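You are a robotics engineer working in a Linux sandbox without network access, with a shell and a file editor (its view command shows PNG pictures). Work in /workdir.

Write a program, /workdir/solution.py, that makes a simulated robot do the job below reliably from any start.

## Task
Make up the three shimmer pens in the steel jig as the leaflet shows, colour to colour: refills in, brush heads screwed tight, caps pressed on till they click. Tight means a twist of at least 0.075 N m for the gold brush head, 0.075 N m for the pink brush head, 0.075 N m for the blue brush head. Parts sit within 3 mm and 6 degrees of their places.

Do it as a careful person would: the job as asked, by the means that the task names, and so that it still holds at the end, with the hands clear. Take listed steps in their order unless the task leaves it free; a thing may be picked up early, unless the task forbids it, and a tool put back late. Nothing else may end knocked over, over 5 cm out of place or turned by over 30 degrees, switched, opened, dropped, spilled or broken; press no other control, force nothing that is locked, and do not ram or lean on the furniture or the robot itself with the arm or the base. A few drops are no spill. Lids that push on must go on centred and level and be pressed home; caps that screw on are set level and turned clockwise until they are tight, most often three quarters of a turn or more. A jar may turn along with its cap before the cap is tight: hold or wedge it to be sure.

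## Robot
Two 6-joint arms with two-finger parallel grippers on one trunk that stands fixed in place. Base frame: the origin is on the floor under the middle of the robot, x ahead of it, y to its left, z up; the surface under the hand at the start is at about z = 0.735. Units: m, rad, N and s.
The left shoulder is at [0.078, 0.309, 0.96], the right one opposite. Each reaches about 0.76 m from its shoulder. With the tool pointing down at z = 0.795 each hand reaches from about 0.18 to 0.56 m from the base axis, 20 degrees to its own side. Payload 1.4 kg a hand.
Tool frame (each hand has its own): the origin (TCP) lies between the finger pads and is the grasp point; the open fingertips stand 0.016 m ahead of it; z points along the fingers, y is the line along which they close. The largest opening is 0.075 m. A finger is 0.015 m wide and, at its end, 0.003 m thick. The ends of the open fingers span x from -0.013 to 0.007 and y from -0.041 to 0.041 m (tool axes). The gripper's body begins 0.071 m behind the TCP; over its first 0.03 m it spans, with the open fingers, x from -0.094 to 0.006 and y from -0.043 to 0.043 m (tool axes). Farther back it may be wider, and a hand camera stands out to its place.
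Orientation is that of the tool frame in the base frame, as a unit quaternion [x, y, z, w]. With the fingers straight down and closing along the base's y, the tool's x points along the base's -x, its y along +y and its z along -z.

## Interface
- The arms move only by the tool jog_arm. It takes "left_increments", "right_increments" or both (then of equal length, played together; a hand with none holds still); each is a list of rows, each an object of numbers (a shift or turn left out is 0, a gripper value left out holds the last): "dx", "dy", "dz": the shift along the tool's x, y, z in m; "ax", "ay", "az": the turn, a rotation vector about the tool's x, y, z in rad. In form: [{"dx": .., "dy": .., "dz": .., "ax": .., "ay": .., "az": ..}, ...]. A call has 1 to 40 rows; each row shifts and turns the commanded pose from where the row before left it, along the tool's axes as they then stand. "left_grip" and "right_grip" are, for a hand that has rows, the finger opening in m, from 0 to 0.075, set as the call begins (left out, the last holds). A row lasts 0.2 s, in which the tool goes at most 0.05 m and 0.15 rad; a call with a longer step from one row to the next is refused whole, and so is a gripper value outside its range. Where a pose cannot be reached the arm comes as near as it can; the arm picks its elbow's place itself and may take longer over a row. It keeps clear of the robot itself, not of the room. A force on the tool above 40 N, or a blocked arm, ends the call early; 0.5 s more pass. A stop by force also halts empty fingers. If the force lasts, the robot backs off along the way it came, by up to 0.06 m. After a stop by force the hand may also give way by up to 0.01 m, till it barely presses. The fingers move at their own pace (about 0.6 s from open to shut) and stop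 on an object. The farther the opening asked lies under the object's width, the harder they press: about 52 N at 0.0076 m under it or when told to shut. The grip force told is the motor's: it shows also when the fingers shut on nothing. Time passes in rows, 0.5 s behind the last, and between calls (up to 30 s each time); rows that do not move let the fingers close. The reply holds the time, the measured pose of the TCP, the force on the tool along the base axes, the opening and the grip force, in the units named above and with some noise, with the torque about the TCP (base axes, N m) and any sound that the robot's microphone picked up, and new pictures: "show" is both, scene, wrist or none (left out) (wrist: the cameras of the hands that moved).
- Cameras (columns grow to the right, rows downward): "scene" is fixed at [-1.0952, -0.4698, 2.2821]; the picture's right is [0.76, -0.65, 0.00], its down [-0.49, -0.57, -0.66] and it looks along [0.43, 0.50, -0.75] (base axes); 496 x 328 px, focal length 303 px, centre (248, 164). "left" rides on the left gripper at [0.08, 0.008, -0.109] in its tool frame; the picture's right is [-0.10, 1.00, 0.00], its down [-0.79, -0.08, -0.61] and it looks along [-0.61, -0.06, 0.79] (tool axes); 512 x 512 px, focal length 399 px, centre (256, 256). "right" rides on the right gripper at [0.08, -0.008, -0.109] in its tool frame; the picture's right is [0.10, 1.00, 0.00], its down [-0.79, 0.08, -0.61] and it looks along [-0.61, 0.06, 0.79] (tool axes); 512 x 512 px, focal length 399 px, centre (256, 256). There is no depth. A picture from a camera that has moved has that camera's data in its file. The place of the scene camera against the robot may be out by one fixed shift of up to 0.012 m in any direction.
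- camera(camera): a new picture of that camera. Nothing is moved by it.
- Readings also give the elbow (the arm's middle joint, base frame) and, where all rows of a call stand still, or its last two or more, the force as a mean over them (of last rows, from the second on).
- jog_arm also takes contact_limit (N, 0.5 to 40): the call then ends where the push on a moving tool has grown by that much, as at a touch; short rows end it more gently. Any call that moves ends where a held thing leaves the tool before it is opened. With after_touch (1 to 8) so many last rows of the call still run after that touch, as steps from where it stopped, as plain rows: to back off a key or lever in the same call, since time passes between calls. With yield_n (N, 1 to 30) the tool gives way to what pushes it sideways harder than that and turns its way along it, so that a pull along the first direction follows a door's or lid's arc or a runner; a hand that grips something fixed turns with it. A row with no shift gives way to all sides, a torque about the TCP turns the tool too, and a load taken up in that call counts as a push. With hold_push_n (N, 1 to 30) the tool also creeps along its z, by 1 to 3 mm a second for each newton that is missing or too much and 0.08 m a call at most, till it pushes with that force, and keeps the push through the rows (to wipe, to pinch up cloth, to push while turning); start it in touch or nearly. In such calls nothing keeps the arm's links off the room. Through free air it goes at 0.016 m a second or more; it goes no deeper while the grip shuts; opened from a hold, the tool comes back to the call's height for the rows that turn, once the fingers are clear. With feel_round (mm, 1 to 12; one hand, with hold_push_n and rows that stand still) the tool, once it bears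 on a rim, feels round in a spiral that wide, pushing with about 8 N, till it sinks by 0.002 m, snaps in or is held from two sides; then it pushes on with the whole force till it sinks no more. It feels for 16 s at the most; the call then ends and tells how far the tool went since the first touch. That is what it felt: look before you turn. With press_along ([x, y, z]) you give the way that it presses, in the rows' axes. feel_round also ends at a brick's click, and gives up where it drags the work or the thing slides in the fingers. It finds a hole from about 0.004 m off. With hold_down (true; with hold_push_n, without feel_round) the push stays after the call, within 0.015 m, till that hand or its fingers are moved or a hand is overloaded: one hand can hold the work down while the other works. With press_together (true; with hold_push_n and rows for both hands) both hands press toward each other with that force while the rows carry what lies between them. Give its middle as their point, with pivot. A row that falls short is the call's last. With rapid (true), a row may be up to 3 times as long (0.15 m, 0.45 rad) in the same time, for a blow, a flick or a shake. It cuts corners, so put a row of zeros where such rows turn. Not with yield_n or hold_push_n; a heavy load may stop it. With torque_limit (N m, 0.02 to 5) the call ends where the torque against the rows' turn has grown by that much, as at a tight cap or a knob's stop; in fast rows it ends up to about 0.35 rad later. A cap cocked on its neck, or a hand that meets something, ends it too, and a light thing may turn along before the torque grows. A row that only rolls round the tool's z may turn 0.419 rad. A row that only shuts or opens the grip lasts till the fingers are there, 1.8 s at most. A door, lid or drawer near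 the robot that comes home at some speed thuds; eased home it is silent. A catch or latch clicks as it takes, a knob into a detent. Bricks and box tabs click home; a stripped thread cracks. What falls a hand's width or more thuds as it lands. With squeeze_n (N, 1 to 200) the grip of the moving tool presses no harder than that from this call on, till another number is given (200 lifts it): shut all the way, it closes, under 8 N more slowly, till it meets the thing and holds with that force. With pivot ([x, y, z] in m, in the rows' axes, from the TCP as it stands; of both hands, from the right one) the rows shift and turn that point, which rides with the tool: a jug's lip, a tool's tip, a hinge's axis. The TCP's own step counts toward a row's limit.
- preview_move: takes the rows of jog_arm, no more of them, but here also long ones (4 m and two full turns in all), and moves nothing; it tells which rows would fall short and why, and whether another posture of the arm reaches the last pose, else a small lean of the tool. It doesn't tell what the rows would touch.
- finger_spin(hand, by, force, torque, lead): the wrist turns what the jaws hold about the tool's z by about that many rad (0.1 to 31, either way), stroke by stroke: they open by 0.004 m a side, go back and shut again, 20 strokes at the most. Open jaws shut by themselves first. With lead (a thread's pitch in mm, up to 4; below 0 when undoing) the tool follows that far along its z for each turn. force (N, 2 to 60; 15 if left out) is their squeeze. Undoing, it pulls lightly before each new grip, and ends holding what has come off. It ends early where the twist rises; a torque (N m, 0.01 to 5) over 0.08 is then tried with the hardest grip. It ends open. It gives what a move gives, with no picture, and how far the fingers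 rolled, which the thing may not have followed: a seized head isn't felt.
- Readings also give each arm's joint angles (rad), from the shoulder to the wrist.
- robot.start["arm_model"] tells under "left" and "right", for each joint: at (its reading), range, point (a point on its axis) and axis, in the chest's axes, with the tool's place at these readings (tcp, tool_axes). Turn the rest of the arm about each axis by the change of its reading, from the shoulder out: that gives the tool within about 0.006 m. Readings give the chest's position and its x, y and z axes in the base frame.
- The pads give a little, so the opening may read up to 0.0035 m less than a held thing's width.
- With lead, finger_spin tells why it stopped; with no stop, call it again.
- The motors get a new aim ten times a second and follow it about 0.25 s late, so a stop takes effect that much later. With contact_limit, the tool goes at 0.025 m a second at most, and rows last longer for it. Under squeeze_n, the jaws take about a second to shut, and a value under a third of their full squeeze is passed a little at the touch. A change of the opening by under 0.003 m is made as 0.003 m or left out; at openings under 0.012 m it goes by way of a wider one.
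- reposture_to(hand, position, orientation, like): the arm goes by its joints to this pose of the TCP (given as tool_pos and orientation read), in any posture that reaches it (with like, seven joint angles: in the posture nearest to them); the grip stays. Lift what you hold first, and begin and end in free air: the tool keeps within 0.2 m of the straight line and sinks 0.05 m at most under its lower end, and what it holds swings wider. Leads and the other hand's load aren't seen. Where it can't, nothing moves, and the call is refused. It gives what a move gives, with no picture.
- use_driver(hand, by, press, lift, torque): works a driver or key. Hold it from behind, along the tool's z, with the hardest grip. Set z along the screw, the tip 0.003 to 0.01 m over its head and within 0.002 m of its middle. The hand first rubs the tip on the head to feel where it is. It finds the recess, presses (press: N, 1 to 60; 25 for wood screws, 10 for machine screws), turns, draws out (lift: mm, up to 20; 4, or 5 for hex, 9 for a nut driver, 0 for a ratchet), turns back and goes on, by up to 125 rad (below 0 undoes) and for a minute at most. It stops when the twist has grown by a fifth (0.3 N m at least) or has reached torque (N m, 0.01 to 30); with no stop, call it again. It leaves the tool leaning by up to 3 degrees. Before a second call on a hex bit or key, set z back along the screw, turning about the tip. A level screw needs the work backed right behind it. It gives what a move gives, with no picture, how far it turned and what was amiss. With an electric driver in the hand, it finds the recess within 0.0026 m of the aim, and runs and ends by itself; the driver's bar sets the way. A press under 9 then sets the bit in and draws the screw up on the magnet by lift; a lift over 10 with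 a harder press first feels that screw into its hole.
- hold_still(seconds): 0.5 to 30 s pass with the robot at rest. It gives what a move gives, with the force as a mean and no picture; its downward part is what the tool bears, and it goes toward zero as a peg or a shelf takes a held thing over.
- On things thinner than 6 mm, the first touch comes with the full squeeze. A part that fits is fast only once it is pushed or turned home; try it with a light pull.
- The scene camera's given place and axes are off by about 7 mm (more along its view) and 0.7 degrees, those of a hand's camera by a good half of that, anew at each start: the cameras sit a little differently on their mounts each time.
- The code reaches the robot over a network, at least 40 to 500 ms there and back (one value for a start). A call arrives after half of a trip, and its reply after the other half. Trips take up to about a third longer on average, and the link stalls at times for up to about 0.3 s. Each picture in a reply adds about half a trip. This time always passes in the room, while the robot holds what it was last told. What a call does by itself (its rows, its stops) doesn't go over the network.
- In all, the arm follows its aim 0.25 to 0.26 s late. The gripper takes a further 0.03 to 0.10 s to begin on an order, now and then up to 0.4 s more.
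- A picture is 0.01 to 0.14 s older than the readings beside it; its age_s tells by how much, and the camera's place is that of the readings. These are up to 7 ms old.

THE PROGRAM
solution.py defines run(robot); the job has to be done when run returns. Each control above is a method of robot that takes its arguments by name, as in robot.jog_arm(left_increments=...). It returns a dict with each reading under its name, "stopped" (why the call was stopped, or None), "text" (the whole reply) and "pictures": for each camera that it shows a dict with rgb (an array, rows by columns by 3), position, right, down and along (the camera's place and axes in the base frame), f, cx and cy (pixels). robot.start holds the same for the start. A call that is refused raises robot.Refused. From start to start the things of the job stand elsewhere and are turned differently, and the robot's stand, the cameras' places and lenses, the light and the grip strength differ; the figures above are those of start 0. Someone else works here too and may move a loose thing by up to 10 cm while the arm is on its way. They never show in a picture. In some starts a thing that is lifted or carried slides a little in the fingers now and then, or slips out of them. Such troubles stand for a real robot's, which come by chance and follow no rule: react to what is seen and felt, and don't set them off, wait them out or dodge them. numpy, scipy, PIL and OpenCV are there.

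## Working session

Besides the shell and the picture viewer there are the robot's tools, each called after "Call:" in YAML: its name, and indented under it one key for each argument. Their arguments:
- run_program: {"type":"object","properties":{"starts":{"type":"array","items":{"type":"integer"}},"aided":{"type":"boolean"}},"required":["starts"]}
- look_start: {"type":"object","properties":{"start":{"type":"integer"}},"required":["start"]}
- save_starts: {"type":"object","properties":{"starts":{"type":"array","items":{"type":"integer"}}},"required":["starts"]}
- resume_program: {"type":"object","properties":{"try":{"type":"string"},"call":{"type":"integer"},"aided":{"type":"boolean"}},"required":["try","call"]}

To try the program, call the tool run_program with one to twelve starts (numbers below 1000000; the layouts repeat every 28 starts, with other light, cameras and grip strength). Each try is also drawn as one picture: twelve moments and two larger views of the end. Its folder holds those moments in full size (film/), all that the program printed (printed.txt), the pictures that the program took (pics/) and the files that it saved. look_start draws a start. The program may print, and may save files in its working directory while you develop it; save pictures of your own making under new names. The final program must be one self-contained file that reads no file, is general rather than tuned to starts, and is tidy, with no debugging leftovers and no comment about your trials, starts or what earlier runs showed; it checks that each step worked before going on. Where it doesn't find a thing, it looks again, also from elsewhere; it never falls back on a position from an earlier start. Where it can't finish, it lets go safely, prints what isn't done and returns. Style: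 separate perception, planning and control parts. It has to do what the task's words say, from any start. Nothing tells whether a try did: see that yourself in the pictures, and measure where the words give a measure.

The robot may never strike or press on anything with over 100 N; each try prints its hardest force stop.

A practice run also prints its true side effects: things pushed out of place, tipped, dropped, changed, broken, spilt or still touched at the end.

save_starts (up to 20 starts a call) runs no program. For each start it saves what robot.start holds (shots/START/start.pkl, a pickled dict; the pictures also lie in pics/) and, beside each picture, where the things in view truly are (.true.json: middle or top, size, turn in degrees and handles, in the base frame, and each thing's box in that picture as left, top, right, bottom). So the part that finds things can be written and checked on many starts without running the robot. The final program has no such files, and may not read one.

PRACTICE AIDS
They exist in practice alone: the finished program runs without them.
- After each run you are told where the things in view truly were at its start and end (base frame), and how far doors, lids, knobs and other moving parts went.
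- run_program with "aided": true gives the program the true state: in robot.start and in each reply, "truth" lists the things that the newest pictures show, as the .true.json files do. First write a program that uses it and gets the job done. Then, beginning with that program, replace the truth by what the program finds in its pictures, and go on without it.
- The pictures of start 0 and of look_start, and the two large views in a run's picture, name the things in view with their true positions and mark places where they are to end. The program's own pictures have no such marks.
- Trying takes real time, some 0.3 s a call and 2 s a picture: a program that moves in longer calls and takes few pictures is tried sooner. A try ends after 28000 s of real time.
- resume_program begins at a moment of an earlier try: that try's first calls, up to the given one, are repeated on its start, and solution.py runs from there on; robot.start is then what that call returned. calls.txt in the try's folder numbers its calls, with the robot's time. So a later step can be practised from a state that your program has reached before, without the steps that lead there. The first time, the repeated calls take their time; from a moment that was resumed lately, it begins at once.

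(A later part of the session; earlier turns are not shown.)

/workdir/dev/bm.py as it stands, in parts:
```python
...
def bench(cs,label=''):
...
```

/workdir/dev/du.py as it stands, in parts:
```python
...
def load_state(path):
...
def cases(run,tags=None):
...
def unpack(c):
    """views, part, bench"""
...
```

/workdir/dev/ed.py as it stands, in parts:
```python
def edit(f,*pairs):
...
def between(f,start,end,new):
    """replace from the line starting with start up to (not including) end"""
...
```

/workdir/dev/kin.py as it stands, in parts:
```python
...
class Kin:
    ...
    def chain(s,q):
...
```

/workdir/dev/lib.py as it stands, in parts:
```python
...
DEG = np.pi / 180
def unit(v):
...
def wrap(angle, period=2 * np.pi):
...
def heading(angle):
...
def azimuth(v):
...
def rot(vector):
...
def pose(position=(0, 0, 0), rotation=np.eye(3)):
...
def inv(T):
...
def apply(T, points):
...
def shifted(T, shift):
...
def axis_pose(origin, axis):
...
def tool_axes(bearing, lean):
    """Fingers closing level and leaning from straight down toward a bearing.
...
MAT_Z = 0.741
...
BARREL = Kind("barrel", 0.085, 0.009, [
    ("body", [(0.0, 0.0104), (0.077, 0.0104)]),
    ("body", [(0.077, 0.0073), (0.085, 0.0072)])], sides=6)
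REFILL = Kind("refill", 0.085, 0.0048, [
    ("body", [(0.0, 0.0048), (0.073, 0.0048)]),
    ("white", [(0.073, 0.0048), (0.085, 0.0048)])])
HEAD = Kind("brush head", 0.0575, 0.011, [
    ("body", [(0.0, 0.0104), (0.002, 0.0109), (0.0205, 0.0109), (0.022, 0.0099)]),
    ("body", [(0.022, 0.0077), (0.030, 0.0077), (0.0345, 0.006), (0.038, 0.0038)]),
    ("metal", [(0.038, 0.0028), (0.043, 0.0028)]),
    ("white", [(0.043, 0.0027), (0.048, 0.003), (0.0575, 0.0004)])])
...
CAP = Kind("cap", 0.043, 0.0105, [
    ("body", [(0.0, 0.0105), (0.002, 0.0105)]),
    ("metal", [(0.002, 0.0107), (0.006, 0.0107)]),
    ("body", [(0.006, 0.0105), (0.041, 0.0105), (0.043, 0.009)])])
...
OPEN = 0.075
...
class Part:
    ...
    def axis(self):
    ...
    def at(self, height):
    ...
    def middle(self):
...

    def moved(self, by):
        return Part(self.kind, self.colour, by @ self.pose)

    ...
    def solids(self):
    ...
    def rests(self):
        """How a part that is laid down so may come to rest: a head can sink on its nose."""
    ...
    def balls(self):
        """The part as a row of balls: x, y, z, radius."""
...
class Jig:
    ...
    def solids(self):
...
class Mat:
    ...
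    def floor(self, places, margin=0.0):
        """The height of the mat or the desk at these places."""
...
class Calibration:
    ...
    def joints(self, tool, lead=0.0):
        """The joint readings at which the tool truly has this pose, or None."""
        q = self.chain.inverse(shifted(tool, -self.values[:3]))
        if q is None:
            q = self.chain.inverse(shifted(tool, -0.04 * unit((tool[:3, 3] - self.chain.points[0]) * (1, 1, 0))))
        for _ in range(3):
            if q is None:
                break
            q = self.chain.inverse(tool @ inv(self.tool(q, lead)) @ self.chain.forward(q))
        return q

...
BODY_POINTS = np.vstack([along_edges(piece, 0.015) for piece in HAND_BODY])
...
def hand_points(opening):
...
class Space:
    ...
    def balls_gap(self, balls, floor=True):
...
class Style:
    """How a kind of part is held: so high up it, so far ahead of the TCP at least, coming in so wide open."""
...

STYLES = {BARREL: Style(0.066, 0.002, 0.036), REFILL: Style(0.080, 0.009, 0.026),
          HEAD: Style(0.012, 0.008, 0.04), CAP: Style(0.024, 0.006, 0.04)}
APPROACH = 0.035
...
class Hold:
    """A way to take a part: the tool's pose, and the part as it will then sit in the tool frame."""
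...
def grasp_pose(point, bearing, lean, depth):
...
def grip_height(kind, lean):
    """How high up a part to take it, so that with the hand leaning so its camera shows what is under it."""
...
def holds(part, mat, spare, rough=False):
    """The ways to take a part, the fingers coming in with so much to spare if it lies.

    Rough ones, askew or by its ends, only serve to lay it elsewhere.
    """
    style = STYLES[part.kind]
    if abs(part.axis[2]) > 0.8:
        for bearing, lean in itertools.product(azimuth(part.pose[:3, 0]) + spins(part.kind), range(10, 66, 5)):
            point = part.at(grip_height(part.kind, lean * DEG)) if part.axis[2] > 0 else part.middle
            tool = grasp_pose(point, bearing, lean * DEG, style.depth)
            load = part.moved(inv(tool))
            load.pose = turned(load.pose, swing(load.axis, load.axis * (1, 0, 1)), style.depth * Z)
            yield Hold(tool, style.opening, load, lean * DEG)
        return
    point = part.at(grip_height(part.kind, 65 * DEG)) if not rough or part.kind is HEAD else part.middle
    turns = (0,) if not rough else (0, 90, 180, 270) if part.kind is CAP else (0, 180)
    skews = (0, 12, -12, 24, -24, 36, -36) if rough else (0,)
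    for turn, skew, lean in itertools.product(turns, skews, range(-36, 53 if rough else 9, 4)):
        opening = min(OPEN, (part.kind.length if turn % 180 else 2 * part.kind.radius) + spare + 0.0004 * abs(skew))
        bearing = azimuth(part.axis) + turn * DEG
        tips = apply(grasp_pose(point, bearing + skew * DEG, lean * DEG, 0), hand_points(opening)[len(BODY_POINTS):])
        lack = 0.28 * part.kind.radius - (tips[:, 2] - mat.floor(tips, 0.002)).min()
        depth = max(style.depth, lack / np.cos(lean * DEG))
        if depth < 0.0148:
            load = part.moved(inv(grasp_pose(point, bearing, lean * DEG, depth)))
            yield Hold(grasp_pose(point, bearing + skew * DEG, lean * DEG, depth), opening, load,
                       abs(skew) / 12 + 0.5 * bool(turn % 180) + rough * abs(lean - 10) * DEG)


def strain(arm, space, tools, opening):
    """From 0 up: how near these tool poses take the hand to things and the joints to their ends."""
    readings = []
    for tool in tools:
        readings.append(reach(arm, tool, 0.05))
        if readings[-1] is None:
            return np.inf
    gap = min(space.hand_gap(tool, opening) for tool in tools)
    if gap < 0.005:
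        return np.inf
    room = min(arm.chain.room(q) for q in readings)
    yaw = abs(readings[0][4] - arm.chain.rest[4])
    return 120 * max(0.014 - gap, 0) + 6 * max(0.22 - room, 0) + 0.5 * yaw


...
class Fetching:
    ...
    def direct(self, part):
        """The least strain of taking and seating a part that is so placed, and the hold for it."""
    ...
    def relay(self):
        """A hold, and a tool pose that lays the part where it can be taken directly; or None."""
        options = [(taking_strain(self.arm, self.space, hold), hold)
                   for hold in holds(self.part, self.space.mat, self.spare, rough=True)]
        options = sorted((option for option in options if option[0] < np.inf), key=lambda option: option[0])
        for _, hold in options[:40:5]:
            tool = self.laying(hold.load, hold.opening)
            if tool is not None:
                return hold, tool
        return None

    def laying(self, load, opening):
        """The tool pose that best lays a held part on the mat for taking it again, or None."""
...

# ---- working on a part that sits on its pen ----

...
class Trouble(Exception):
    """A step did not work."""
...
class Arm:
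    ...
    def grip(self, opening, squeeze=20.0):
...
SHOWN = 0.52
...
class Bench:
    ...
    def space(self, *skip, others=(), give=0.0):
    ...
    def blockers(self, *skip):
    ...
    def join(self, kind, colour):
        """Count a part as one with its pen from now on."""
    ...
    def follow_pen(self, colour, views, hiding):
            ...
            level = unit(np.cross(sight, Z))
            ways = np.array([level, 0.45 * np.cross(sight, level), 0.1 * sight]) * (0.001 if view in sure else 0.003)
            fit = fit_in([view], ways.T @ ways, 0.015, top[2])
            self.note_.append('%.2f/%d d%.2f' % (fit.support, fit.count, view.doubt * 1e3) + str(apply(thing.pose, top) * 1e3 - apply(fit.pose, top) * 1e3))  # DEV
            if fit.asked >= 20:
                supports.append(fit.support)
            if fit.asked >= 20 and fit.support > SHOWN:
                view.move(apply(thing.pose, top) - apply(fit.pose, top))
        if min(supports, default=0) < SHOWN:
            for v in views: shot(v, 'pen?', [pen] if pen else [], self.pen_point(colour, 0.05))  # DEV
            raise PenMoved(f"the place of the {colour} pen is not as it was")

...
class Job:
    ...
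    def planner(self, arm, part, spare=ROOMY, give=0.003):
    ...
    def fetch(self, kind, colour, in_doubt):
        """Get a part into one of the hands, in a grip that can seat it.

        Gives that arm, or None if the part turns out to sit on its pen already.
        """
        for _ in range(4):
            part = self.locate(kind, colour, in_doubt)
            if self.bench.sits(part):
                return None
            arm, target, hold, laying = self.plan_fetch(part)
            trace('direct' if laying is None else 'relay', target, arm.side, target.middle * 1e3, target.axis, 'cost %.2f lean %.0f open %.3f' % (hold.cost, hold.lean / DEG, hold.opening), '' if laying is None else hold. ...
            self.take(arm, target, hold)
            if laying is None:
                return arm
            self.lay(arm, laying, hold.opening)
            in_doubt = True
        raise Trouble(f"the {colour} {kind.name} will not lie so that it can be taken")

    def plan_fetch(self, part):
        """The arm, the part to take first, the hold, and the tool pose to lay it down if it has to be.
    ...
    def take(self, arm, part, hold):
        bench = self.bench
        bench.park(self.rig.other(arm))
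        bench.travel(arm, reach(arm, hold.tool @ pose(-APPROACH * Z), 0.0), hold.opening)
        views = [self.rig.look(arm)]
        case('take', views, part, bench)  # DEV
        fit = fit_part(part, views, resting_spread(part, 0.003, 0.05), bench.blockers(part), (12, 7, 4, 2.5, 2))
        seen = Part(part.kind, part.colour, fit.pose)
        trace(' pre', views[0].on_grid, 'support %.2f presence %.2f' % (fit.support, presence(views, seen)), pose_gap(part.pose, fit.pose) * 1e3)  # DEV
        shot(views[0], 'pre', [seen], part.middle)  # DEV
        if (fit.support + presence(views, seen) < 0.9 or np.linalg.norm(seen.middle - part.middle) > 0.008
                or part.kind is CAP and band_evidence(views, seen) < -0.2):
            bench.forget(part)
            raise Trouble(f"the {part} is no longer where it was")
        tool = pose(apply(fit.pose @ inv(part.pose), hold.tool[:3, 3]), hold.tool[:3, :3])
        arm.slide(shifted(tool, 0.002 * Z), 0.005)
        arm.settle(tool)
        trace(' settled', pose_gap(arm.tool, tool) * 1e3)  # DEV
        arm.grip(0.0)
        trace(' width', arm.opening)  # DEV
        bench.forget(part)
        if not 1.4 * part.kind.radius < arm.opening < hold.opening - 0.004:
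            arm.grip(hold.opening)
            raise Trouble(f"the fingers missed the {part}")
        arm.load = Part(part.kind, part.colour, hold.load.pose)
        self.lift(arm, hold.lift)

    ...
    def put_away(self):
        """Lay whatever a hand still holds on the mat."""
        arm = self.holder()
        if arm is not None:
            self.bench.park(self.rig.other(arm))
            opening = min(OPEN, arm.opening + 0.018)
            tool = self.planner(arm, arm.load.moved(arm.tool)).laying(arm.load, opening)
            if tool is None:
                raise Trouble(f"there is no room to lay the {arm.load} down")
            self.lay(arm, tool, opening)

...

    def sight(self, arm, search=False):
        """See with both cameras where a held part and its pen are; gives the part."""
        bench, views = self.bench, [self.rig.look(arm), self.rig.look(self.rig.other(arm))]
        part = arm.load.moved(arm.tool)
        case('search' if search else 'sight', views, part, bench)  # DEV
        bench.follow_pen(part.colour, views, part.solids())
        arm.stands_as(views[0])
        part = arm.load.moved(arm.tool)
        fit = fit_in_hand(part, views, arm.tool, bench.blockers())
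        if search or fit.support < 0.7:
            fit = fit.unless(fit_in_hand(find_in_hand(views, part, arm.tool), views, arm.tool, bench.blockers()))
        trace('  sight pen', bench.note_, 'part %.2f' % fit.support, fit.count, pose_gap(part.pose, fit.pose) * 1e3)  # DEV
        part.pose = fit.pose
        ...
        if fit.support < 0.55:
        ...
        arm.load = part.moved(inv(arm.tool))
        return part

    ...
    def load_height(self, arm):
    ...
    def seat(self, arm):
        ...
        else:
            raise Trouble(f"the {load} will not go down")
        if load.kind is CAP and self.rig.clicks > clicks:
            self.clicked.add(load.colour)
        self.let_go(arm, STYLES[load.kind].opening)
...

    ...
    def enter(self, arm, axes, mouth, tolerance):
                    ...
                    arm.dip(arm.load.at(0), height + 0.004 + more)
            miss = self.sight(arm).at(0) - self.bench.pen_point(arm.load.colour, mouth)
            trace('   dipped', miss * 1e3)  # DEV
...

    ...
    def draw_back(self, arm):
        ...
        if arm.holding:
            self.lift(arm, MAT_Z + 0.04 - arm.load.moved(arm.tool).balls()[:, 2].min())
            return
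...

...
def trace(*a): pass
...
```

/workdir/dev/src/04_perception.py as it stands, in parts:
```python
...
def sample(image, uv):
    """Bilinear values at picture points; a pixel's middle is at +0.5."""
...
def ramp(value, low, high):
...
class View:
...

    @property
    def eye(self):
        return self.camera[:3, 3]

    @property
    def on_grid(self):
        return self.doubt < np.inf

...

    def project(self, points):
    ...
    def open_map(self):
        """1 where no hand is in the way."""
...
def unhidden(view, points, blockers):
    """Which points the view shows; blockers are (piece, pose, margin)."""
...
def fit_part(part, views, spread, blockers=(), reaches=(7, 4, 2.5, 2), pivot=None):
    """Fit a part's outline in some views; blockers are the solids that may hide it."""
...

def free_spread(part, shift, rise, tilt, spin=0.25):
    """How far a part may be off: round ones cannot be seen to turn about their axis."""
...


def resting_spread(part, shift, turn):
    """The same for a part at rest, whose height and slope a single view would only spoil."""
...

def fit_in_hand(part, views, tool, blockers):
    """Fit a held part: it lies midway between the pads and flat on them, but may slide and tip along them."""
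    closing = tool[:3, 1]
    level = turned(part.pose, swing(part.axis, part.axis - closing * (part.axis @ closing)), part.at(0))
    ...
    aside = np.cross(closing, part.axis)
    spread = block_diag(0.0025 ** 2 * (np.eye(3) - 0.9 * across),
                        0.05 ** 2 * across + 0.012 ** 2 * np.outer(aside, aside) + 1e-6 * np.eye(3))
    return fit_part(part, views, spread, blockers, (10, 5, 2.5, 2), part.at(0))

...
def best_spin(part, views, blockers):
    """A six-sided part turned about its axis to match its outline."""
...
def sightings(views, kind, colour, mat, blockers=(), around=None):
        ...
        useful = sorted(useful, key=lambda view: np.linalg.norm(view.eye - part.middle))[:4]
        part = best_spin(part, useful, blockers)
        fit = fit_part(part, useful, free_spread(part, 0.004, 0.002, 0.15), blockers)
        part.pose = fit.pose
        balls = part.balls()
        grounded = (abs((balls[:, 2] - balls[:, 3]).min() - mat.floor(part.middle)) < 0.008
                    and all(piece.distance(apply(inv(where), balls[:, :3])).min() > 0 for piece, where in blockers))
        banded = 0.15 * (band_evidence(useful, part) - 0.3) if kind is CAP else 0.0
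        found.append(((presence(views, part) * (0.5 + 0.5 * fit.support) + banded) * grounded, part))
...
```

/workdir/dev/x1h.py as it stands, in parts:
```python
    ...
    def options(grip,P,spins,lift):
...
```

```bash
cd /workdir/dev && export OMP_NUM_THREADS=1 && python3 t46.py ../runs/032_start13 998 1028 && cp /tmp/v.jpg /tmp/v1.jpg && awk '$1>=850 && $1<=1045' ../runs/032_start4/trace.txt | grep -v "sight pen" | cut -c1-150 | awk '{$2=""; print}' | tr -s ' '; python3 t46.py ../runs/032_start4 893 940 && python3 -c "
import cv2,numpy as np
cv2.imwrite('/tmp/v.jpg',np.vstack([cv2.imread('/tmp/v1.jpg'),cv2.imread('/tmp/v.jpg')]))"
```

```text
the place of the blue pen is not as it was
998 ['1.00', '1.00/19 d0.16[-0.13  0.01  0.  ]']
1028 ['0.97', '0.95/58 d0.15[-0.   -0.01 -0.01]']
868 gap [-0.87 1.92 -0. -0. -0. -0. ] height 4.5
871 gap [ 0.21 -0.05 -0. -0. -0. -0.54] height 4.4
875 dipped [-1.59 -0.94 -7.91]
882 gap [-1.3 2.11 -0. 0. -0. -0. ] height 3.8
885 gap [-0.27 0.36 -0. -0. -0. -0. ] height 3.8
893 dipped [ 0.66 -0.29 -0.73]
893 MISSED
904 gap [-1.83 -2.82 -0. -0. -0. -3.53] height 3.8
912 gap [-1.55 0.93 1.53 0. -0. 0. ] height 0.5
915 gap [-0.59 -0.78 1.36 -0. -1.15 -0. ] height 0.6
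918 gap [-1.3 -0.81 -0. -0. -0. -0. ] height 3.3
921 gap [-0.7 -0.36 1.71 0. -0.18 -0. ] height 0.3
924 gap [-1.41 -0.73 -2.57 -0. -0. -0. ] height 7.1
932 gap [ 0.22 0.25 -0.29 -0. -0. -0. ] height 4.8
940 dipped [-0.52 -0.34 -1.3 ]
940 MISSED
948 gap [-1.63 -1.92 -0.45 -0. -0. -0. ] height 5.0
956 gap [-1.87 -0.47 1.34 -0. -2.07 -0. ] height 0.7
959 gap [-1.02 -1.46 -0. -0. -0. -0. ] height 2.4
962 gap [-0.05 -0.02 2.24 -0. -4.08 -0. ] height -0.2
965 gap [-0.35 -0.34 -0. -0. -0. -0. ] height 3.3
973 dipped [ 0.83 0.32 -0.22]
973 MISSED
985 gap [-2.52 -2.05 -0. -0. -0. -0. ] height 4.1
993 gap [-0.76 1.3 1.47 0. -2.14 -0. ] height 0.5
996 gap [-0.04 0.58 1.51 0. -6.75 -0. ] height 0.5
999 gap [-0.6 0.25 -0.81 -0. -0. -0. ] height 5.3
1002 gap [ 0.36 -0.08 -0.44 -0. -0. -0. ] height 4.9
1010 dipped [ 0.41 0.45 -1.68]
1010 MISSED
1019 gap [-2.5 -1.93 -0. -0. -0. -0.72] height 3.4
1027 gap [-1.44 -1.52 -0.43 -0. -0.5 -0.93] height 4.9
1030 gap [-1.42 -1.25 -0.32 -0. -0.59 -1. ] height 4.8
1033 gap [-0.56 -0.53 -0. -0. -0. -0.93] height 3.3
1036 gap [-0.32 -0.15 -0. 0. -0. -1.52] height 3.2
1040 dipped [ 0.2 0.14 -3.8 ]
1040 lowered, over release by -1.4
1045 perched 0.67 194 plain 0.71 202
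1045 rest ['0.00', '0.95/123 d0.79[ 0.04 -0.19 -3.06]', '0.94/66 d0.52[1.02 0.08 1.03]'] 0.71 202 [0.34 0.18 0.69] [-0. 0. 1.]
1045 work right lean 22 sweep 120
893 ['0.00', '0.95/184 d0.82[ 0.1  -0.34  0.09]', '0.96/75 d0.52[-3.1  -1.53  0.96]']
  part 0.7709251101321586 175 axis [ -8.   -12.82 999.89] spin 180.55948623244544
940 ['0.00', '0.98/177 d0.71[-0.05 -0.1   0.01]', '0.94/73 d0.52[-3.11 -1.52  0.91]']
  part 0.7268722466960352 165 axis [  2.09  -7.49 999.97] spin 181.998322685167
```

View /tmp/v.jpg

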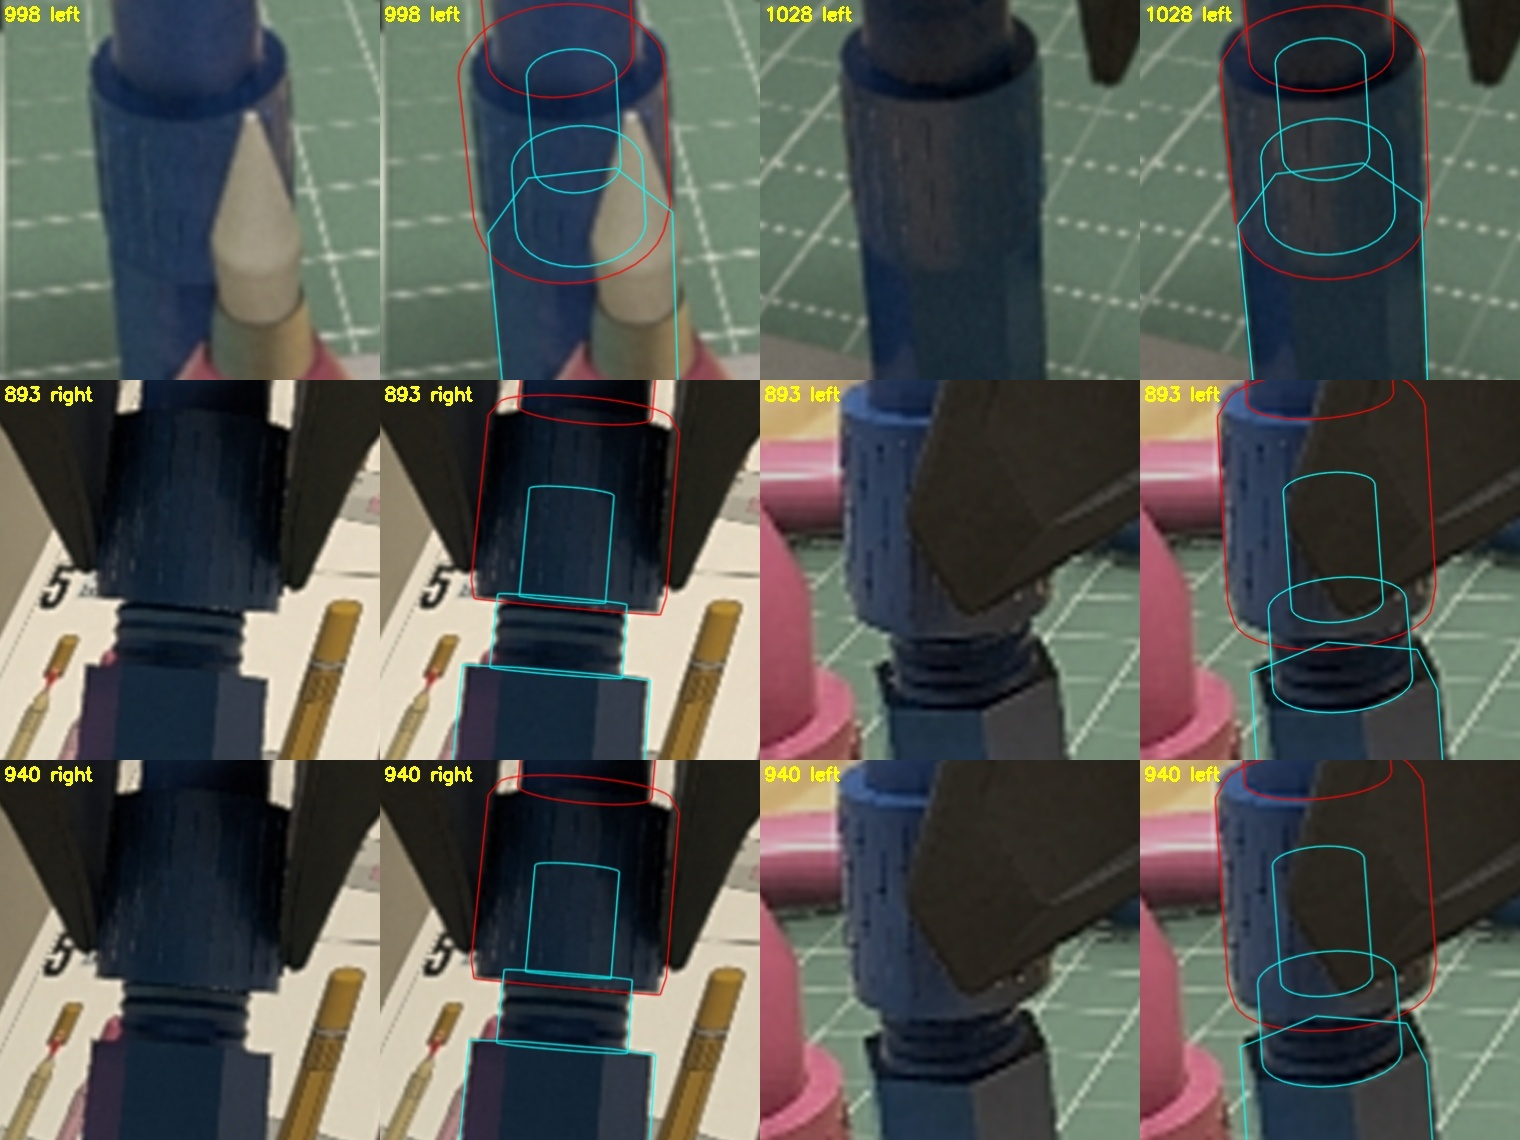

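```bash
cd /workdir/dev && export OMP_NUM_THREADS=1 && python3 - <<'E'
from ed import *
between('04','def best_spin','def sightings','''def best_spin(part, views, blockers):
    """A six-sided part turned about its axis to have its edges where the views show steps in its shading."""
    if part.kind.sides != 6:
        return part
    outward = np.array([heading(angle * DEG) for angle in range(0, 360, 2)]) @ part.pose[:3, :3].T
    points = part.at(np.arange(0.008, 0.074, 0.003)[:, None, None]) + part.kind.profile[0][1][0][1] * outward
    votes = np.zeros(len(outward))
    for view in views:
        hiding = [(*solid, 0.001) for solid in list(blockers) + view.hands]
        seen = unhidden(view, points.reshape(-1, 3), hiding).reshape(points.shape[:2])
        shade = np.log(sample(view.rgb, view.project(points)) + 20)
        step = ((np.roll(shade, 2, axis=1) - np.roll(shade, -2, axis=1)) * seen[..., None]).mean(axis=0)
        sight = view.eye - part.middle
        facing = outward @ unit(sight - part.axis * (sight @ part.axis))
        votes += np.sqrt(np.linalg.norm(step, axis=1)) * ramp(facing, 0.55, 0.8) / np.linalg.norm(sight) ** 2
    spin = wrap(2 * DEG * votes.reshape(6, -1).sum(axis=0).argmax(), 60 * DEG)
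    return Part(part.kind, part.colour, part.pose @ pose(rotation=rot(spin * Z)))


''')
E
./build.sh dev/x0.py; cat > t47.py <<'E'
from du import *
for run in sorted(glob.glob('/workdir/runs/03[12]_start*')):
    out=[]
    for c in cases(run,('survey','take')):
        views,part,b=unpack(c) if c['tag']=='survey' or c['part'][0]=='barrel' else (None,)*3
        if views is None: continue
        sp=lambda p: wrap(azimuth(p.pose[:3,0])-azimuth(b.jig.pose[:3,0]),np.pi/3)/DEG
        if c['tag']=='survey':
            for p in b.parts.values():
                if p.kind is BARREL:
                    useful = [view for view in views if view.side=='left' and sample(view.open_map(), view.project(p.middle[None]))[0] > 0.5]
                    useful = sorted(useful, key=lambda view: np.linalg.norm(view.eye - p.middle))[:4]
                    out.append('%s %3.0f>%3.0f'%(p.colour[0],sp(p),sp(best_spin(p,useful,b.jig.solids()))))
            out.append('|')
        else:
            fit=fit_part(part,views,resting_spread(part,0.003,0.05),b.blockers(part),(12,7,4,2.5,2)); part.pose=fit.pose
            out.append('%s %3.0f>%3.0f'%(part.colour[0],sp(part),sp(best_spin(part,views,b.blockers(part)))))
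    print('%3s'%run.split('start')[1],' '.join(out))
E
python3 t47.py
```

```text
  0 g   5> -1 p  -0> -0 b   0>  0 | b   1>  1 p  -1>  3 g   5>  1
  1 g  -0> -0 p   1> -1 b   0>  0 | b  -1>  1 p  -0> -0 g   1>  3
 10 g   0> -2 p  -1> -1 b  -0> -0 | b   1>  3 p   0>  2 g   0>  2
 11 g  -1>  1 p   0> -2 b   8>  2 | b   2> -0 p  -0> 24 g  -1>  3
 12 g   0>  0 p   2> -0 b   1>  1 | b   1>  1 p  -1>  1 g  -0>  2
  2 g   2> -0 p   1>  1 b   4> -0 | b   1> -1 p  -0> -2 g   0> 10
  4 
  5 g   0>  0 p   0>  0 b  12>  2 | b   2>  0 p  -2>  2 g  -1>  7
  6 g   0>  2 p  -1> -1 b   2> -0 | b  -1> -1 p  -1>  1 g   1>  9
  7 g  12> -2 p   0>  0 b   1> -1 | b  -1> -1 p  -0> -0 g   9> -1
  8 g  -1> -1 p  -0> -0 b   1> -1 | b   3>  3 p  -1>  1 g  -1>  3
  9 g  -1>  1 p   2> -0 b   4> -2 | b   1>  1 p  -1> -1 g  -0> 10
 10 g  -0> -0 p  -1> -1 b   0>  0 | b   2>  2 p  -0>  2 g  -1>  3
 12 g   1> -1 p  -2>  0 b   1>  1 | b   1>  1 p   1>  3 g  -1>  1
 13 g  -1> -1 p   3> -1 b   5>  3 | b   1> -1 p  -1>  1 g  -1>  9
 14 g  -1> -1 p   0>  0 b -26> -0 | b  11> -1
 15 g  -2>  0 p   3> -1 b  14>  6 | b   8>  2 p  -0> -0 g  -0>  6
 16 g   2>  2 p   1>  1 b   8>  2 | b   1> -1 p  -2>  2 g  -1>  9
 17 g   1>  1 p   1> -1 b   1>  1 | b   2>  2 p  -1>  3 g   1>  9
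 18 g  -1>  1 p   3> -1 b  17>  7 | b  -3> -1 p  -1>-25 g  -3>  3
 19 g   1> -1 p  -1>  1 b   5>  1 | b   0>  0 p  -3>  3 g  -1>  9
  4 g  -0> -0 p  -1>  1 b   5>  1 | b   1> -1 p  -1>  1 g  -0>  4
```

```bash
cd /workdir/dev && export OMP_NUM_THREADS=1 && python3 - <<'E'
from ed import *
edit('04',("""        part = best_spin(part, useful, blockers)
        fit = fit_part(part, useful, free_spread(part, 0.004, 0.002, 0.15), blockers)
        part.pose = fit.pose
""","""        for shift in (0.004, 0.001)[:1 + (kind is BARREL)]:
            part = best_spin(part, useful, blockers)
            fit = fit_part(part, useful, free_spread(part, shift, 0.002, 40 * shift, 0.03), blockers)
            part.pose = fit.pose
"""),
("def free_spread(part, shift, rise, tilt, spin=0.25):","def free_spread(part, shift, rise, tilt, spin=0.15):"),
('''def fit_in_hand(part, views, tool, blockers):
    """Fit a held part: it lies midway between the pads and flat on them, but may slide and tip along them."""
''','''def fit_in_hand(part, views, tool, blockers, sunk=False):
    """Fit a held part: it lies midway between the pads and flat on them, but may slide and tip along them.

    Once its lower end has sunk out of sight, the views cannot tell how far it has slid lengthwise.
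    """
'''),
("""    spread = block_diag(0.0025 ** 2 * (np.eye(3) - 0.9 * across),
""","""    spread = block_diag(0.0025 ** 2 * (np.eye(3) - 0.9 * across - 0.9995 * sunk * np.outer(part.axis, part.axis)),
"""))
edit('08',("if min(supports, default=0) < SHOWN:","if min(supports, default=1) < SHOWN:"))
edit('09',
("""        tool = pose(apply(fit.pose @ inv(part.pose), hold.tool[:3, 3]), hold.tool[:3, :3])
""","""        tool = fit.pose @ inv(part.pose) @ hold.tool
        tool = tool if part.upright else pose(tool[:3, 3], hold.tool[:3, :3])
"""),
("""        if not 1.4 * part.kind.radius < arm.opening < hold.opening - 0.004:
            arm.grip(hold.opening)
            raise Trouble(f"the fingers missed the {part}")
""","""        widest = 2 * BARREL.radius + 0.0008 if part.kind is BARREL and part.upright else hold.opening - 0.004
        if not 1.4 * part.kind.radius < arm.opening < widest:
            arm.grip(hold.opening)
            raise Trouble(f"the fingers did not close squarely on the {part}")
"""),
("    def sight(self, arm, search=False):","    def sight(self, arm, search=False, sunk=False):"),
("""        fit = fit_in_hand(part, views, arm.tool, bench.blockers())
        if search or fit.support < 0.7:
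""","""        fit = fit_in_hand(part, views, arm.tool, bench.blockers(), sunk)
        if search or fit.support < (0.55 if sunk else 0.7):
"""),
("miss = self.sight(arm).at(0) -","miss = self.sight(arm, sunk=arm.load.kind in (BARREL, REFILL)).at(0) -"),
("""        for _ in range(4):
            trace('  lowered""","""        for _ in range(3):
            trace('  lowered"""),
("""        else:
            raise Trouble(f"the {load} will not go down")
""","""        if self.load_height(arm) > (release + fitting.mouths[-1][0]) / 2:
            raise Trouble(f"the {load} will not go down")
"""))
E
grep -n "def laying" -A32 src/05_planning.py | head -5; grep -h "lowered" ../runs/032*/trace.txt | awk '{print int($NF/3)*3}' | sort -n | uniq -c | tr '\n' ';'
```

```text
340:    def laying(self, load, opening):
341-        """The tool pose that best lays a held part on the mat for taking it again, or None."""
342-        mat, foot = self.space.mat, self.arm.chain.points[0]
343-        margin = load.kind.length / 2 + 0.008
344-        places = np.array(list(itertools.product(*[np.arange(low + margin, high - margin, 0.02)
      2 -9;      3 -6;     33 -3;    108 0;      6 3;      1 6;      5 9;     18 12;      5 15;      1 36;      1 39;      1 42;      6 48;     12 51;      6 54;
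```

```bash
cd /workdir/dev && export OMP_NUM_THREADS=1 && python3 - <<'E'
from ed import *
between('05','    def laying(self, load, opening):','# ---- working on','''    def laying(self, load, opening, anyhow=False):
        """The tool pose that best lays a held part on the mat for taking it directly, or else 'anyhow'; or None."""
        mat, foot = self.space.mat, self.arm.chain.points[0]
        margin = load.kind.length / 2 + 0.008
        places = np.array(list(itertools.product(*[np.arange(low + margin, high - margin, 0.02)
                                                   for low, high in zip(mat.low, mat.high)])))
        places = np.c_[places, np.full(len(places), MAT_Z + load.kind.radius)]
        spare = np.array([self.space.balls_gap(np.r_[place, 0.0][None], False) for place in places])
        distance = np.linalg.norm((places - foot)[:, :2], axis=1)
        order = np.argsort(distance + 0.1 * np.linalg.norm(places - self.part.middle, axis=1) - np.minimum(spare, 0.07))
        lean = 20 * DEG if abs(load.axis[1]) > 0.7 else -wrap(np.arctan2(load.axis[2], load.axis[0]) + 0.2, np.pi) + 0.2
        found, others = [], []
        for place in [places[i] for i in order if spare[i] > 0.035 and distance[i] < 0.48][:30]:
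            for turn in range(-100, 101, 25):
                tool = pose(rotation=tool_axes(azimuth(place - foot) + turn * DEG, np.clip(lean, -36 * DEG, 52 * DEG)))
                tool = shifted(tool, place - apply(tool, load.middle))
                tool = shifted(tool, (MAT_Z + 0.0005 - load.moved(tool).bottom) * Z)
                laid = load.moved(tool)
                if self.space.balls_gap(laid.balls(), False) > 0.018:
                    cost = strain(self.arm, self.space, [tool, tool @ pose(-APPROACH * Z)], opening)
                    others += [(cost, tool)] if anyhow and cost < np.inf else []
                    for rest in laid.rests():
                        cost += self.direct(rest)[0] if cost < np.inf else 0
                    found += [(cost, tool)] if cost < np.inf else []
            if len(found) >= 6:
                break
        return min(found or others, key=lambda option: option[0], default=(None, None))[1]


''')
edit('02',("""    def moved(self, by):""","""    @property
    def bottom(self):
        \"\"\"The height of its lowest point.\"\"\"
        return (self.balls() @ (0, 0, 1, -1)).min()

    def moved(self, by):"""))
edit('04',("""        balls = part.balls()
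        grounded = (abs((balls[:, 2] - balls[:, 3]).min() - mat.floor(part.middle)) < 0.008
                    and all(piece.distance(apply(inv(where), balls[:, :3])).min() > 0 for piece, where in blockers))
""","""        grounded = (abs(part.bottom - mat.floor(part.middle)) < 0.008
                    and all(piece.distance(apply(inv(where), part.balls()[:, :3])).min() > 0 for piece, where in blockers))
"""))
edit('09',("laying(arm.load, opening)","laying(arm.load, opening, anyhow=True)"),
("MAT_Z + 0.04 - arm.load.moved(arm.tool).balls()[:, 2].min())","MAT_Z + 0.03 - arm.load.moved(arm.tool).bottom)"))
E
./build.sh dev/x0.py; cat > t48.py <<'E'
from du import *
import time
for s in (13,10):
    job=load_state(f'/workdir/runs/032_start{s}/state_survey.pkl'); b=job.bench
    for k,c in ((BARREL,'blue'),(REFILL,'gold'),(BARREL,'gold')):
        part=b.parts[k,c]; arm,target,hold,laying=job.plan_fetch(part); t=time.time()
        tool=job.planner(arm,part).laying(hold.load,0.036,True)
        print(s,part,'lean %.0f'%(hold.lean/DEG),None if tool is None else (hold.load.moved(tool).middle*1e3,hold.load.moved(tool).axis),'%.1fs'%(time.time()-t))
    # lying barrels / refills anywhere
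    rng=np.random.default_rng(0); y0=b.jig.pose[1,3]
    for k in (BARREL,REFILL):
      for c in ('gold','blue'):
        old=b.parts[k,c]; res=[]
        for i in range(6):
            while True:
                p=np.r_[rng.uniform(0.38,0.62),y0+rng.uniform(-0.1,0.3),0]; p[2]=b.mat.floor(p)+k.radius; ax=heading(rng.uniform(0,6.3))
                part=Part(k,c,axis_pose(p-ax*k.length/2,ax))
                if b.space(old).balls_gap(part.balls(),False)>0.003: break
            b.parts[k,c]=part; t=time.time()
            try: arm,target,hold,laying=job.plan_fetch(part); res.append('%s%s %.0fs'%(arm.side[0],'D%.0f'%(hold.lean/DEG) if laying is None else 'R'+('' if target is part else 'x'),time.time()-t))
            except Trouble: res.append('NONE(%.0f,%.0f,%.0f) %.0fs'%(p[0]*1e3,(p[1]-y0)*1e3,azimuth(ax)/DEG,time.time()-t))
        b.parts[k,c]=old; print(s,k.name,c,res,flush=True)
E
timeout 570 python3 t48.py
```

```text
13 blue barrel lean 26 None 0.0s
13 gold refill lean 20 None 0.0s
13 gold barrel lean 10 None 0.0s
13 barrel gold ['NONE(384,225,-31) 1s', 'rR 1s', 'NONE(400,233,-76) 7s', 'rR 2s', 'NONE(608,84,-86) 1s', 'NONE(390,193,-138) 0s']
13 barrel blue ['NONE(387,188,6) 1s', 'NONE(396,237,24) 5s', 'rR 1s', 'NONE(610,48,-161) 2s', 'rR 1s', 'rRx 3s']
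13 refill gold ['rR 2s', 'NONE(619,26,66) 1s', 'NONE(610,270,-90) 1s', 'NONE(587,-1,51) 1s', 'NONE(425,169,70) 4s', 'lD58 1s']
13 refill blue ['rR 3s', 'NONE(590,89,-31) 1s', 'rD58 1s', 'NONE(402,132,71) 6s', 'NONE(424,285,-71) 7s', 'NONE(580,53,118) 2s']
10 blue barrel lean 49 None 0.1s
10 gold refill lean 35 None 0.1s
10 gold barrel lean 30 None 0.1s
10 barrel gold ['rR 4s', 'rR 1s', 'NONE(615,174,-125) 1s', 'rR 2s', 'rR 4s', 'rR 3s']
10 barrel blue ['NONE(608,84,-86) 2s', 'rR 2s', 'lD58 0s', 'NONE(562,105,-25) 4s', 'rR 1s', 'NONE(610,48,-161) 2s']
10 refill gold ['NONE(577,66,-60) 1s', 'rR 2s', 'NONE(607,-49,-48) 1s', 'rD58 1s', 'NONE(497,291,-80) 4s', 'NONE(619,26,66) 0s']
10 refill blue ['NONE(610,270,-90) 1s', 'NONE(587,-1,51) 1s', 'NONE(615,136,115) 0s', 'rD58 0s', 'NONE(590,89,-31) 1s', 'rR 2s']
```

```bash
cd /workdir && python3 - <<'E'
import glob,re,numpy as np
for d in sorted(glob.glob('runs/03[12]_start*')):
    out=[];first=False;name=''
    for l in open(d+'/trace.txt'):
        if ' direct ' in l: name=' '.join(l.split()[3:5]); first=True
        m=re.search(r'sight pen .* part (\S+) (\d+) \[(.*)\]',l)
        if m:
            g=np.array(m.group(3).split(),float)
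            if float(m.group(1))>(0.65 if '032' in d else 0.5) and (np.linalg.norm(g[:3])>(4.5 if first else 2.5)): out.append('%s%s@%s %s'%('*' if first else '',name,l.split()[0],np.round(g).astype(int).tolist()))
            first=False
    print(d[5:],out[:6])
E
grep -h "!!" runs/03*/trace.txt | grep -v "snap None" | cut -c11-120 | sort | uniq -c
```

```text
031_start0 ['blue barrel@130 [0, 0, -2, 2, 0, 1]', 'gold cap@1013 [-3, 2, 0, 27, 78, 0]']
031_start1 ['gold refill@352 [-3, 1, 2, 3, 2, 0]', 'gold refill@380 [-3, 2, 0, 3, -2, 0]', 'gold refill@392 [3, -1, 0, 2, 1, 0]', 'gold refill@434 [1, -2, 0, -8, 6, 0]']
031_start10 ['*blue barrel@114 [-3, 4, 1, 42, 27, -76]', 'gold brush@917 [4, 3, 2, -3, 10, 0]']
031_start11 ['gold cap@1045 [0, 3, 1, 43, 1, -1]']
031_start12 ['gold refill@684 [-2, 2, 1, 1, -3, 0]', 'gold refill@693 [-2, 0, 2, -4, 4, 0]', 'gold refill@706 [2, -1, -1, -1, 1, 0]', 'gold brush@988 [3, 6, 0, 28, 12, 0]']
031_start2 []
031_start4 []
031_start5 ['*blue barrel@112 [1, -4, -3, -16, 1, -211]', 'gold cap@1520 [-1, 3, 0, 9, 17, 0]', '*blue cap@3220 [4, 3, -2, 47, -56, 0]']
031_start6 ['gold brush@497 [2, 2, 0, 11, -3, 0]', 'gold brush@505 [-3, -2, 0, -13, 3, 0]']
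031_start7 ['gold brush@477 [-1, -2, -1, 6, -6, 0]', 'blue brush@753 [-2, -2, 1, 3, -5, 0]', 'blue brush@820 [0, -3, 1, -3, 6, 0]', 'blue brush@883 [-2, -2, 1, 4, -1, 0]']
031_start8 ['blue barrel@146 [0, 0, -3, 4, 0, 81]', 'blue refill@337 [-2, 1, 0, 2, 2, 0]']
031_start9 ['gold cap@2588 [1, -2, -1, -30, -27, 0]']
032_start10 []
032_start12 ['gold refill@394 [0, 0, 4, -6, -9, 0]']
032_start13 []
032_start14 []
032_start15 ['gold barrel@247 [4, 0, 1, -2, -56, -1]', 'gold barrel@284 [1, 1, -4, 14, -8, 0]', 'pink cap@1258 [0, 0, -3, 4, 1, 0]']
032_start16 ['*blue barrel@110 [1, -1, -9, -43, -36, 0]', '*blue brush@933 [5, 3, 1, 55, -89, -60]', '*gold cap@1175 [-4, -2, 3, -32, 71, -5]']
032_start17 ['gold barrel@366 [0, 0, 3, -1, -4, 0]', 'gold barrel@397 [0, 0, -7, 3, 0, 0]']
032_start18 ['pink brush@772 [2, 1, 1, -2, 5, 0]']
032_start19 []
032_start4 ['blue brush@893 [-3, -2, 0, 1, -2, 0]', 'blue brush@904 [3, 2, 0, 1, -1, 0]', 'blue brush@940 [-3, -2, 0, 2, -4, 0]', 'blue brush@973 [-3, -2, -1, 1, -2, 0]', 'blue brush@985 [3, 2, 1, -4, 6, 0]', 'blue brush@1010 [-4, -2, 0, 2, 0, 0]']
```

```bash
cd /workdir/dev && export OMP_NUM_THREADS=1 && python3 - <<'E'
from ed import *
between('05','    point = part.at(grip_height(part.kind, 65 * DEG)) if not rough','def strain','''    heights, turns, skews, leans = [grip_height(part.kind, 65 * DEG)], (0,), (0,), range(-36, 9, 4)
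    if rough:
        heights = {HEAD: [0.012], CAP: [CAP.length / 2]}.get(part.kind, [0.04, 0.015, 0.068])
        turns = (0, 90, 180, 270) if part.kind is CAP else (0, 180)
        skews, leans = range(-60, 61, 12), range(-36, 53, 4)
    for height, turn, skew, lean in itertools.product(heights, turns, np.array(skews) * DEG, np.array(leans) * DEG):
        width = part.kind.length if turn % 180 else 2 * part.kind.radius
        opening = (width + 0.014 * abs(np.sin(skew))) / np.cos(skew) + spare
        point, bearing = part.at(height), azimuth(part.axis) + turn * DEG
        tips = apply(grasp_pose(point, bearing + skew, lean, 0), hand_points(opening)[len(BODY_POINTS):])
        lack = 0.28 * part.kind.radius - (tips[:, 2] - mat.floor(tips, 0.002)).min()
        depth = max(style.depth, lack / np.cos(lean))
        if depth < 0.0148 and opening < OPEN + 0.003:
            load = part.moved(inv(grasp_pose(point, bearing, lean, depth)))
            cost = 5 * abs(skew) + 0.5 * bool(turn % 180) + rough * abs(lean - 10 * DEG) + 20 * abs(height - heights[0])
            yield Hold(grasp_pose(point, bearing + skew, lean, depth), min(opening, OPEN), load, cost)


''')
edit('05',("REFILL: Style(0.080, 0.009, 0.026)","REFILL: Style(0.070, 0.009, 0.026)"),
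("""        options = sorted((option for option in options if option[0] < np.inf), key=lambda option: option[0])
        for _, hold in options[:40:5]:
""","""        options = [(cost, hold) for cost, hold in options
                   if cost < np.inf and self.space.balls_gap(hold.load.moved(hold.tool).balls(), False) > -0.004]
        for _, hold in sorted(options, key=lambda option: option[0])[:40:5]:
"""),
("""        margin = load.kind.length / 2 + 0.008
        places = np.array(list(itertools.product(*[np.arange(low + margin, high - margin, 0.02)
                                                   for low, high in zip(mat.low, mat.high)])))
""","""        places = np.array(list(itertools.product(*map(np.arange, mat.low + 0.022, mat.high - 0.03, (0.02, 0.02)))))
"""),
("if spare[i] > 0.035 and distance[i] < 0.48][:30]:","if spare[i] > 0.03 and distance[i] < 0.48][:40]:"),
("""                if self.space.balls_gap(laid.balls(), False) > 0.018:
""","""                if self.space.balls_gap(laid.balls(), False) > 0.018 and mat.floor(laid.balls(), -0.014).min() == MAT_Z:
"""))
E
./build.sh dev/x0.py; timeout 570 python3 t48.py
```

```text
13 blue barrel lean 26 (array([416.  , 312.  , 769.03]), array([-0.18,  0.86,  0.47])) 1.0s
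13 gold refill lean 20 (array([416.  , 312.  , 768.17]), array([-0.17,  0.81,  0.55])) 2.5s
13 gold barrel lean 10 (array([416.  , 312.  , 778.85]), array([-0.15, -0.65,  0.74])) 0.9s
13 barrel gold ['lR 3s', 'lR 2s', 'lR 9s', 'lR 7s', 'lR 3s', 'lR 2s']
13 barrel blue ['lR 3s', 'lR 6s', 'lR 2s', 'lR 2s', 'lR 3s', 'lR 2s']
13 refill gold ['lR 5s', 'NONE(619,26,66) 2s', 'NONE(610,270,-90) 4s', 'lR 3s', 'lR 6s', 'lD58 1s']
13 refill blue ['lR 5s', 'lR 3s', 'rD58 1s', 'lR 6s', 'lR 6s', 'lR 2s']
10 blue barrel lean 49 None 0.1s
10 gold refill lean 35 (array([396. , 132. , 759.2]), array([-0.19, -0.93,  0.33])) 1.2s
10 gold barrel lean 30 (array([396. , 132. , 766.6]), array([-0.18, -0.9 ,  0.41])) 0.5s
10 barrel gold ['lR 5s', 'rR 2s', 'NONE(615,174,-125) 4s', 'rR 2s', 'lR 6s', 'rR 2s']
10 barrel blue ['NONE(608,84,-86) 4s', 'rR 2s', 'lD58 0s', 'NONE(562,105,-25) 9s', 'rR 2s', 'rR 2s']
10 refill gold ['NONE(577,66,-60) 3s', 'rR 4s', 'rR 3s', 'rD58 0s', 'lR 5s', 'NONE(619,26,66) 2s']
10 refill blue ['lR 1s', 'rR 2s', 'NONE(615,136,115) 2s', 'rD58 0s', 'NONE(590,89,-31) 3s', 'rR 5s']
```

```bash
cd /workdir/dev && python3 - <<'E'
from ed import *
edit('05',("np.clip(lean, -36 * DEG, 52 * DEG)","np.clip(lean, -32 * DEG, 52 * DEG)"))
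E
./build.sh dev/x0.py
```

```text
(no output)
```

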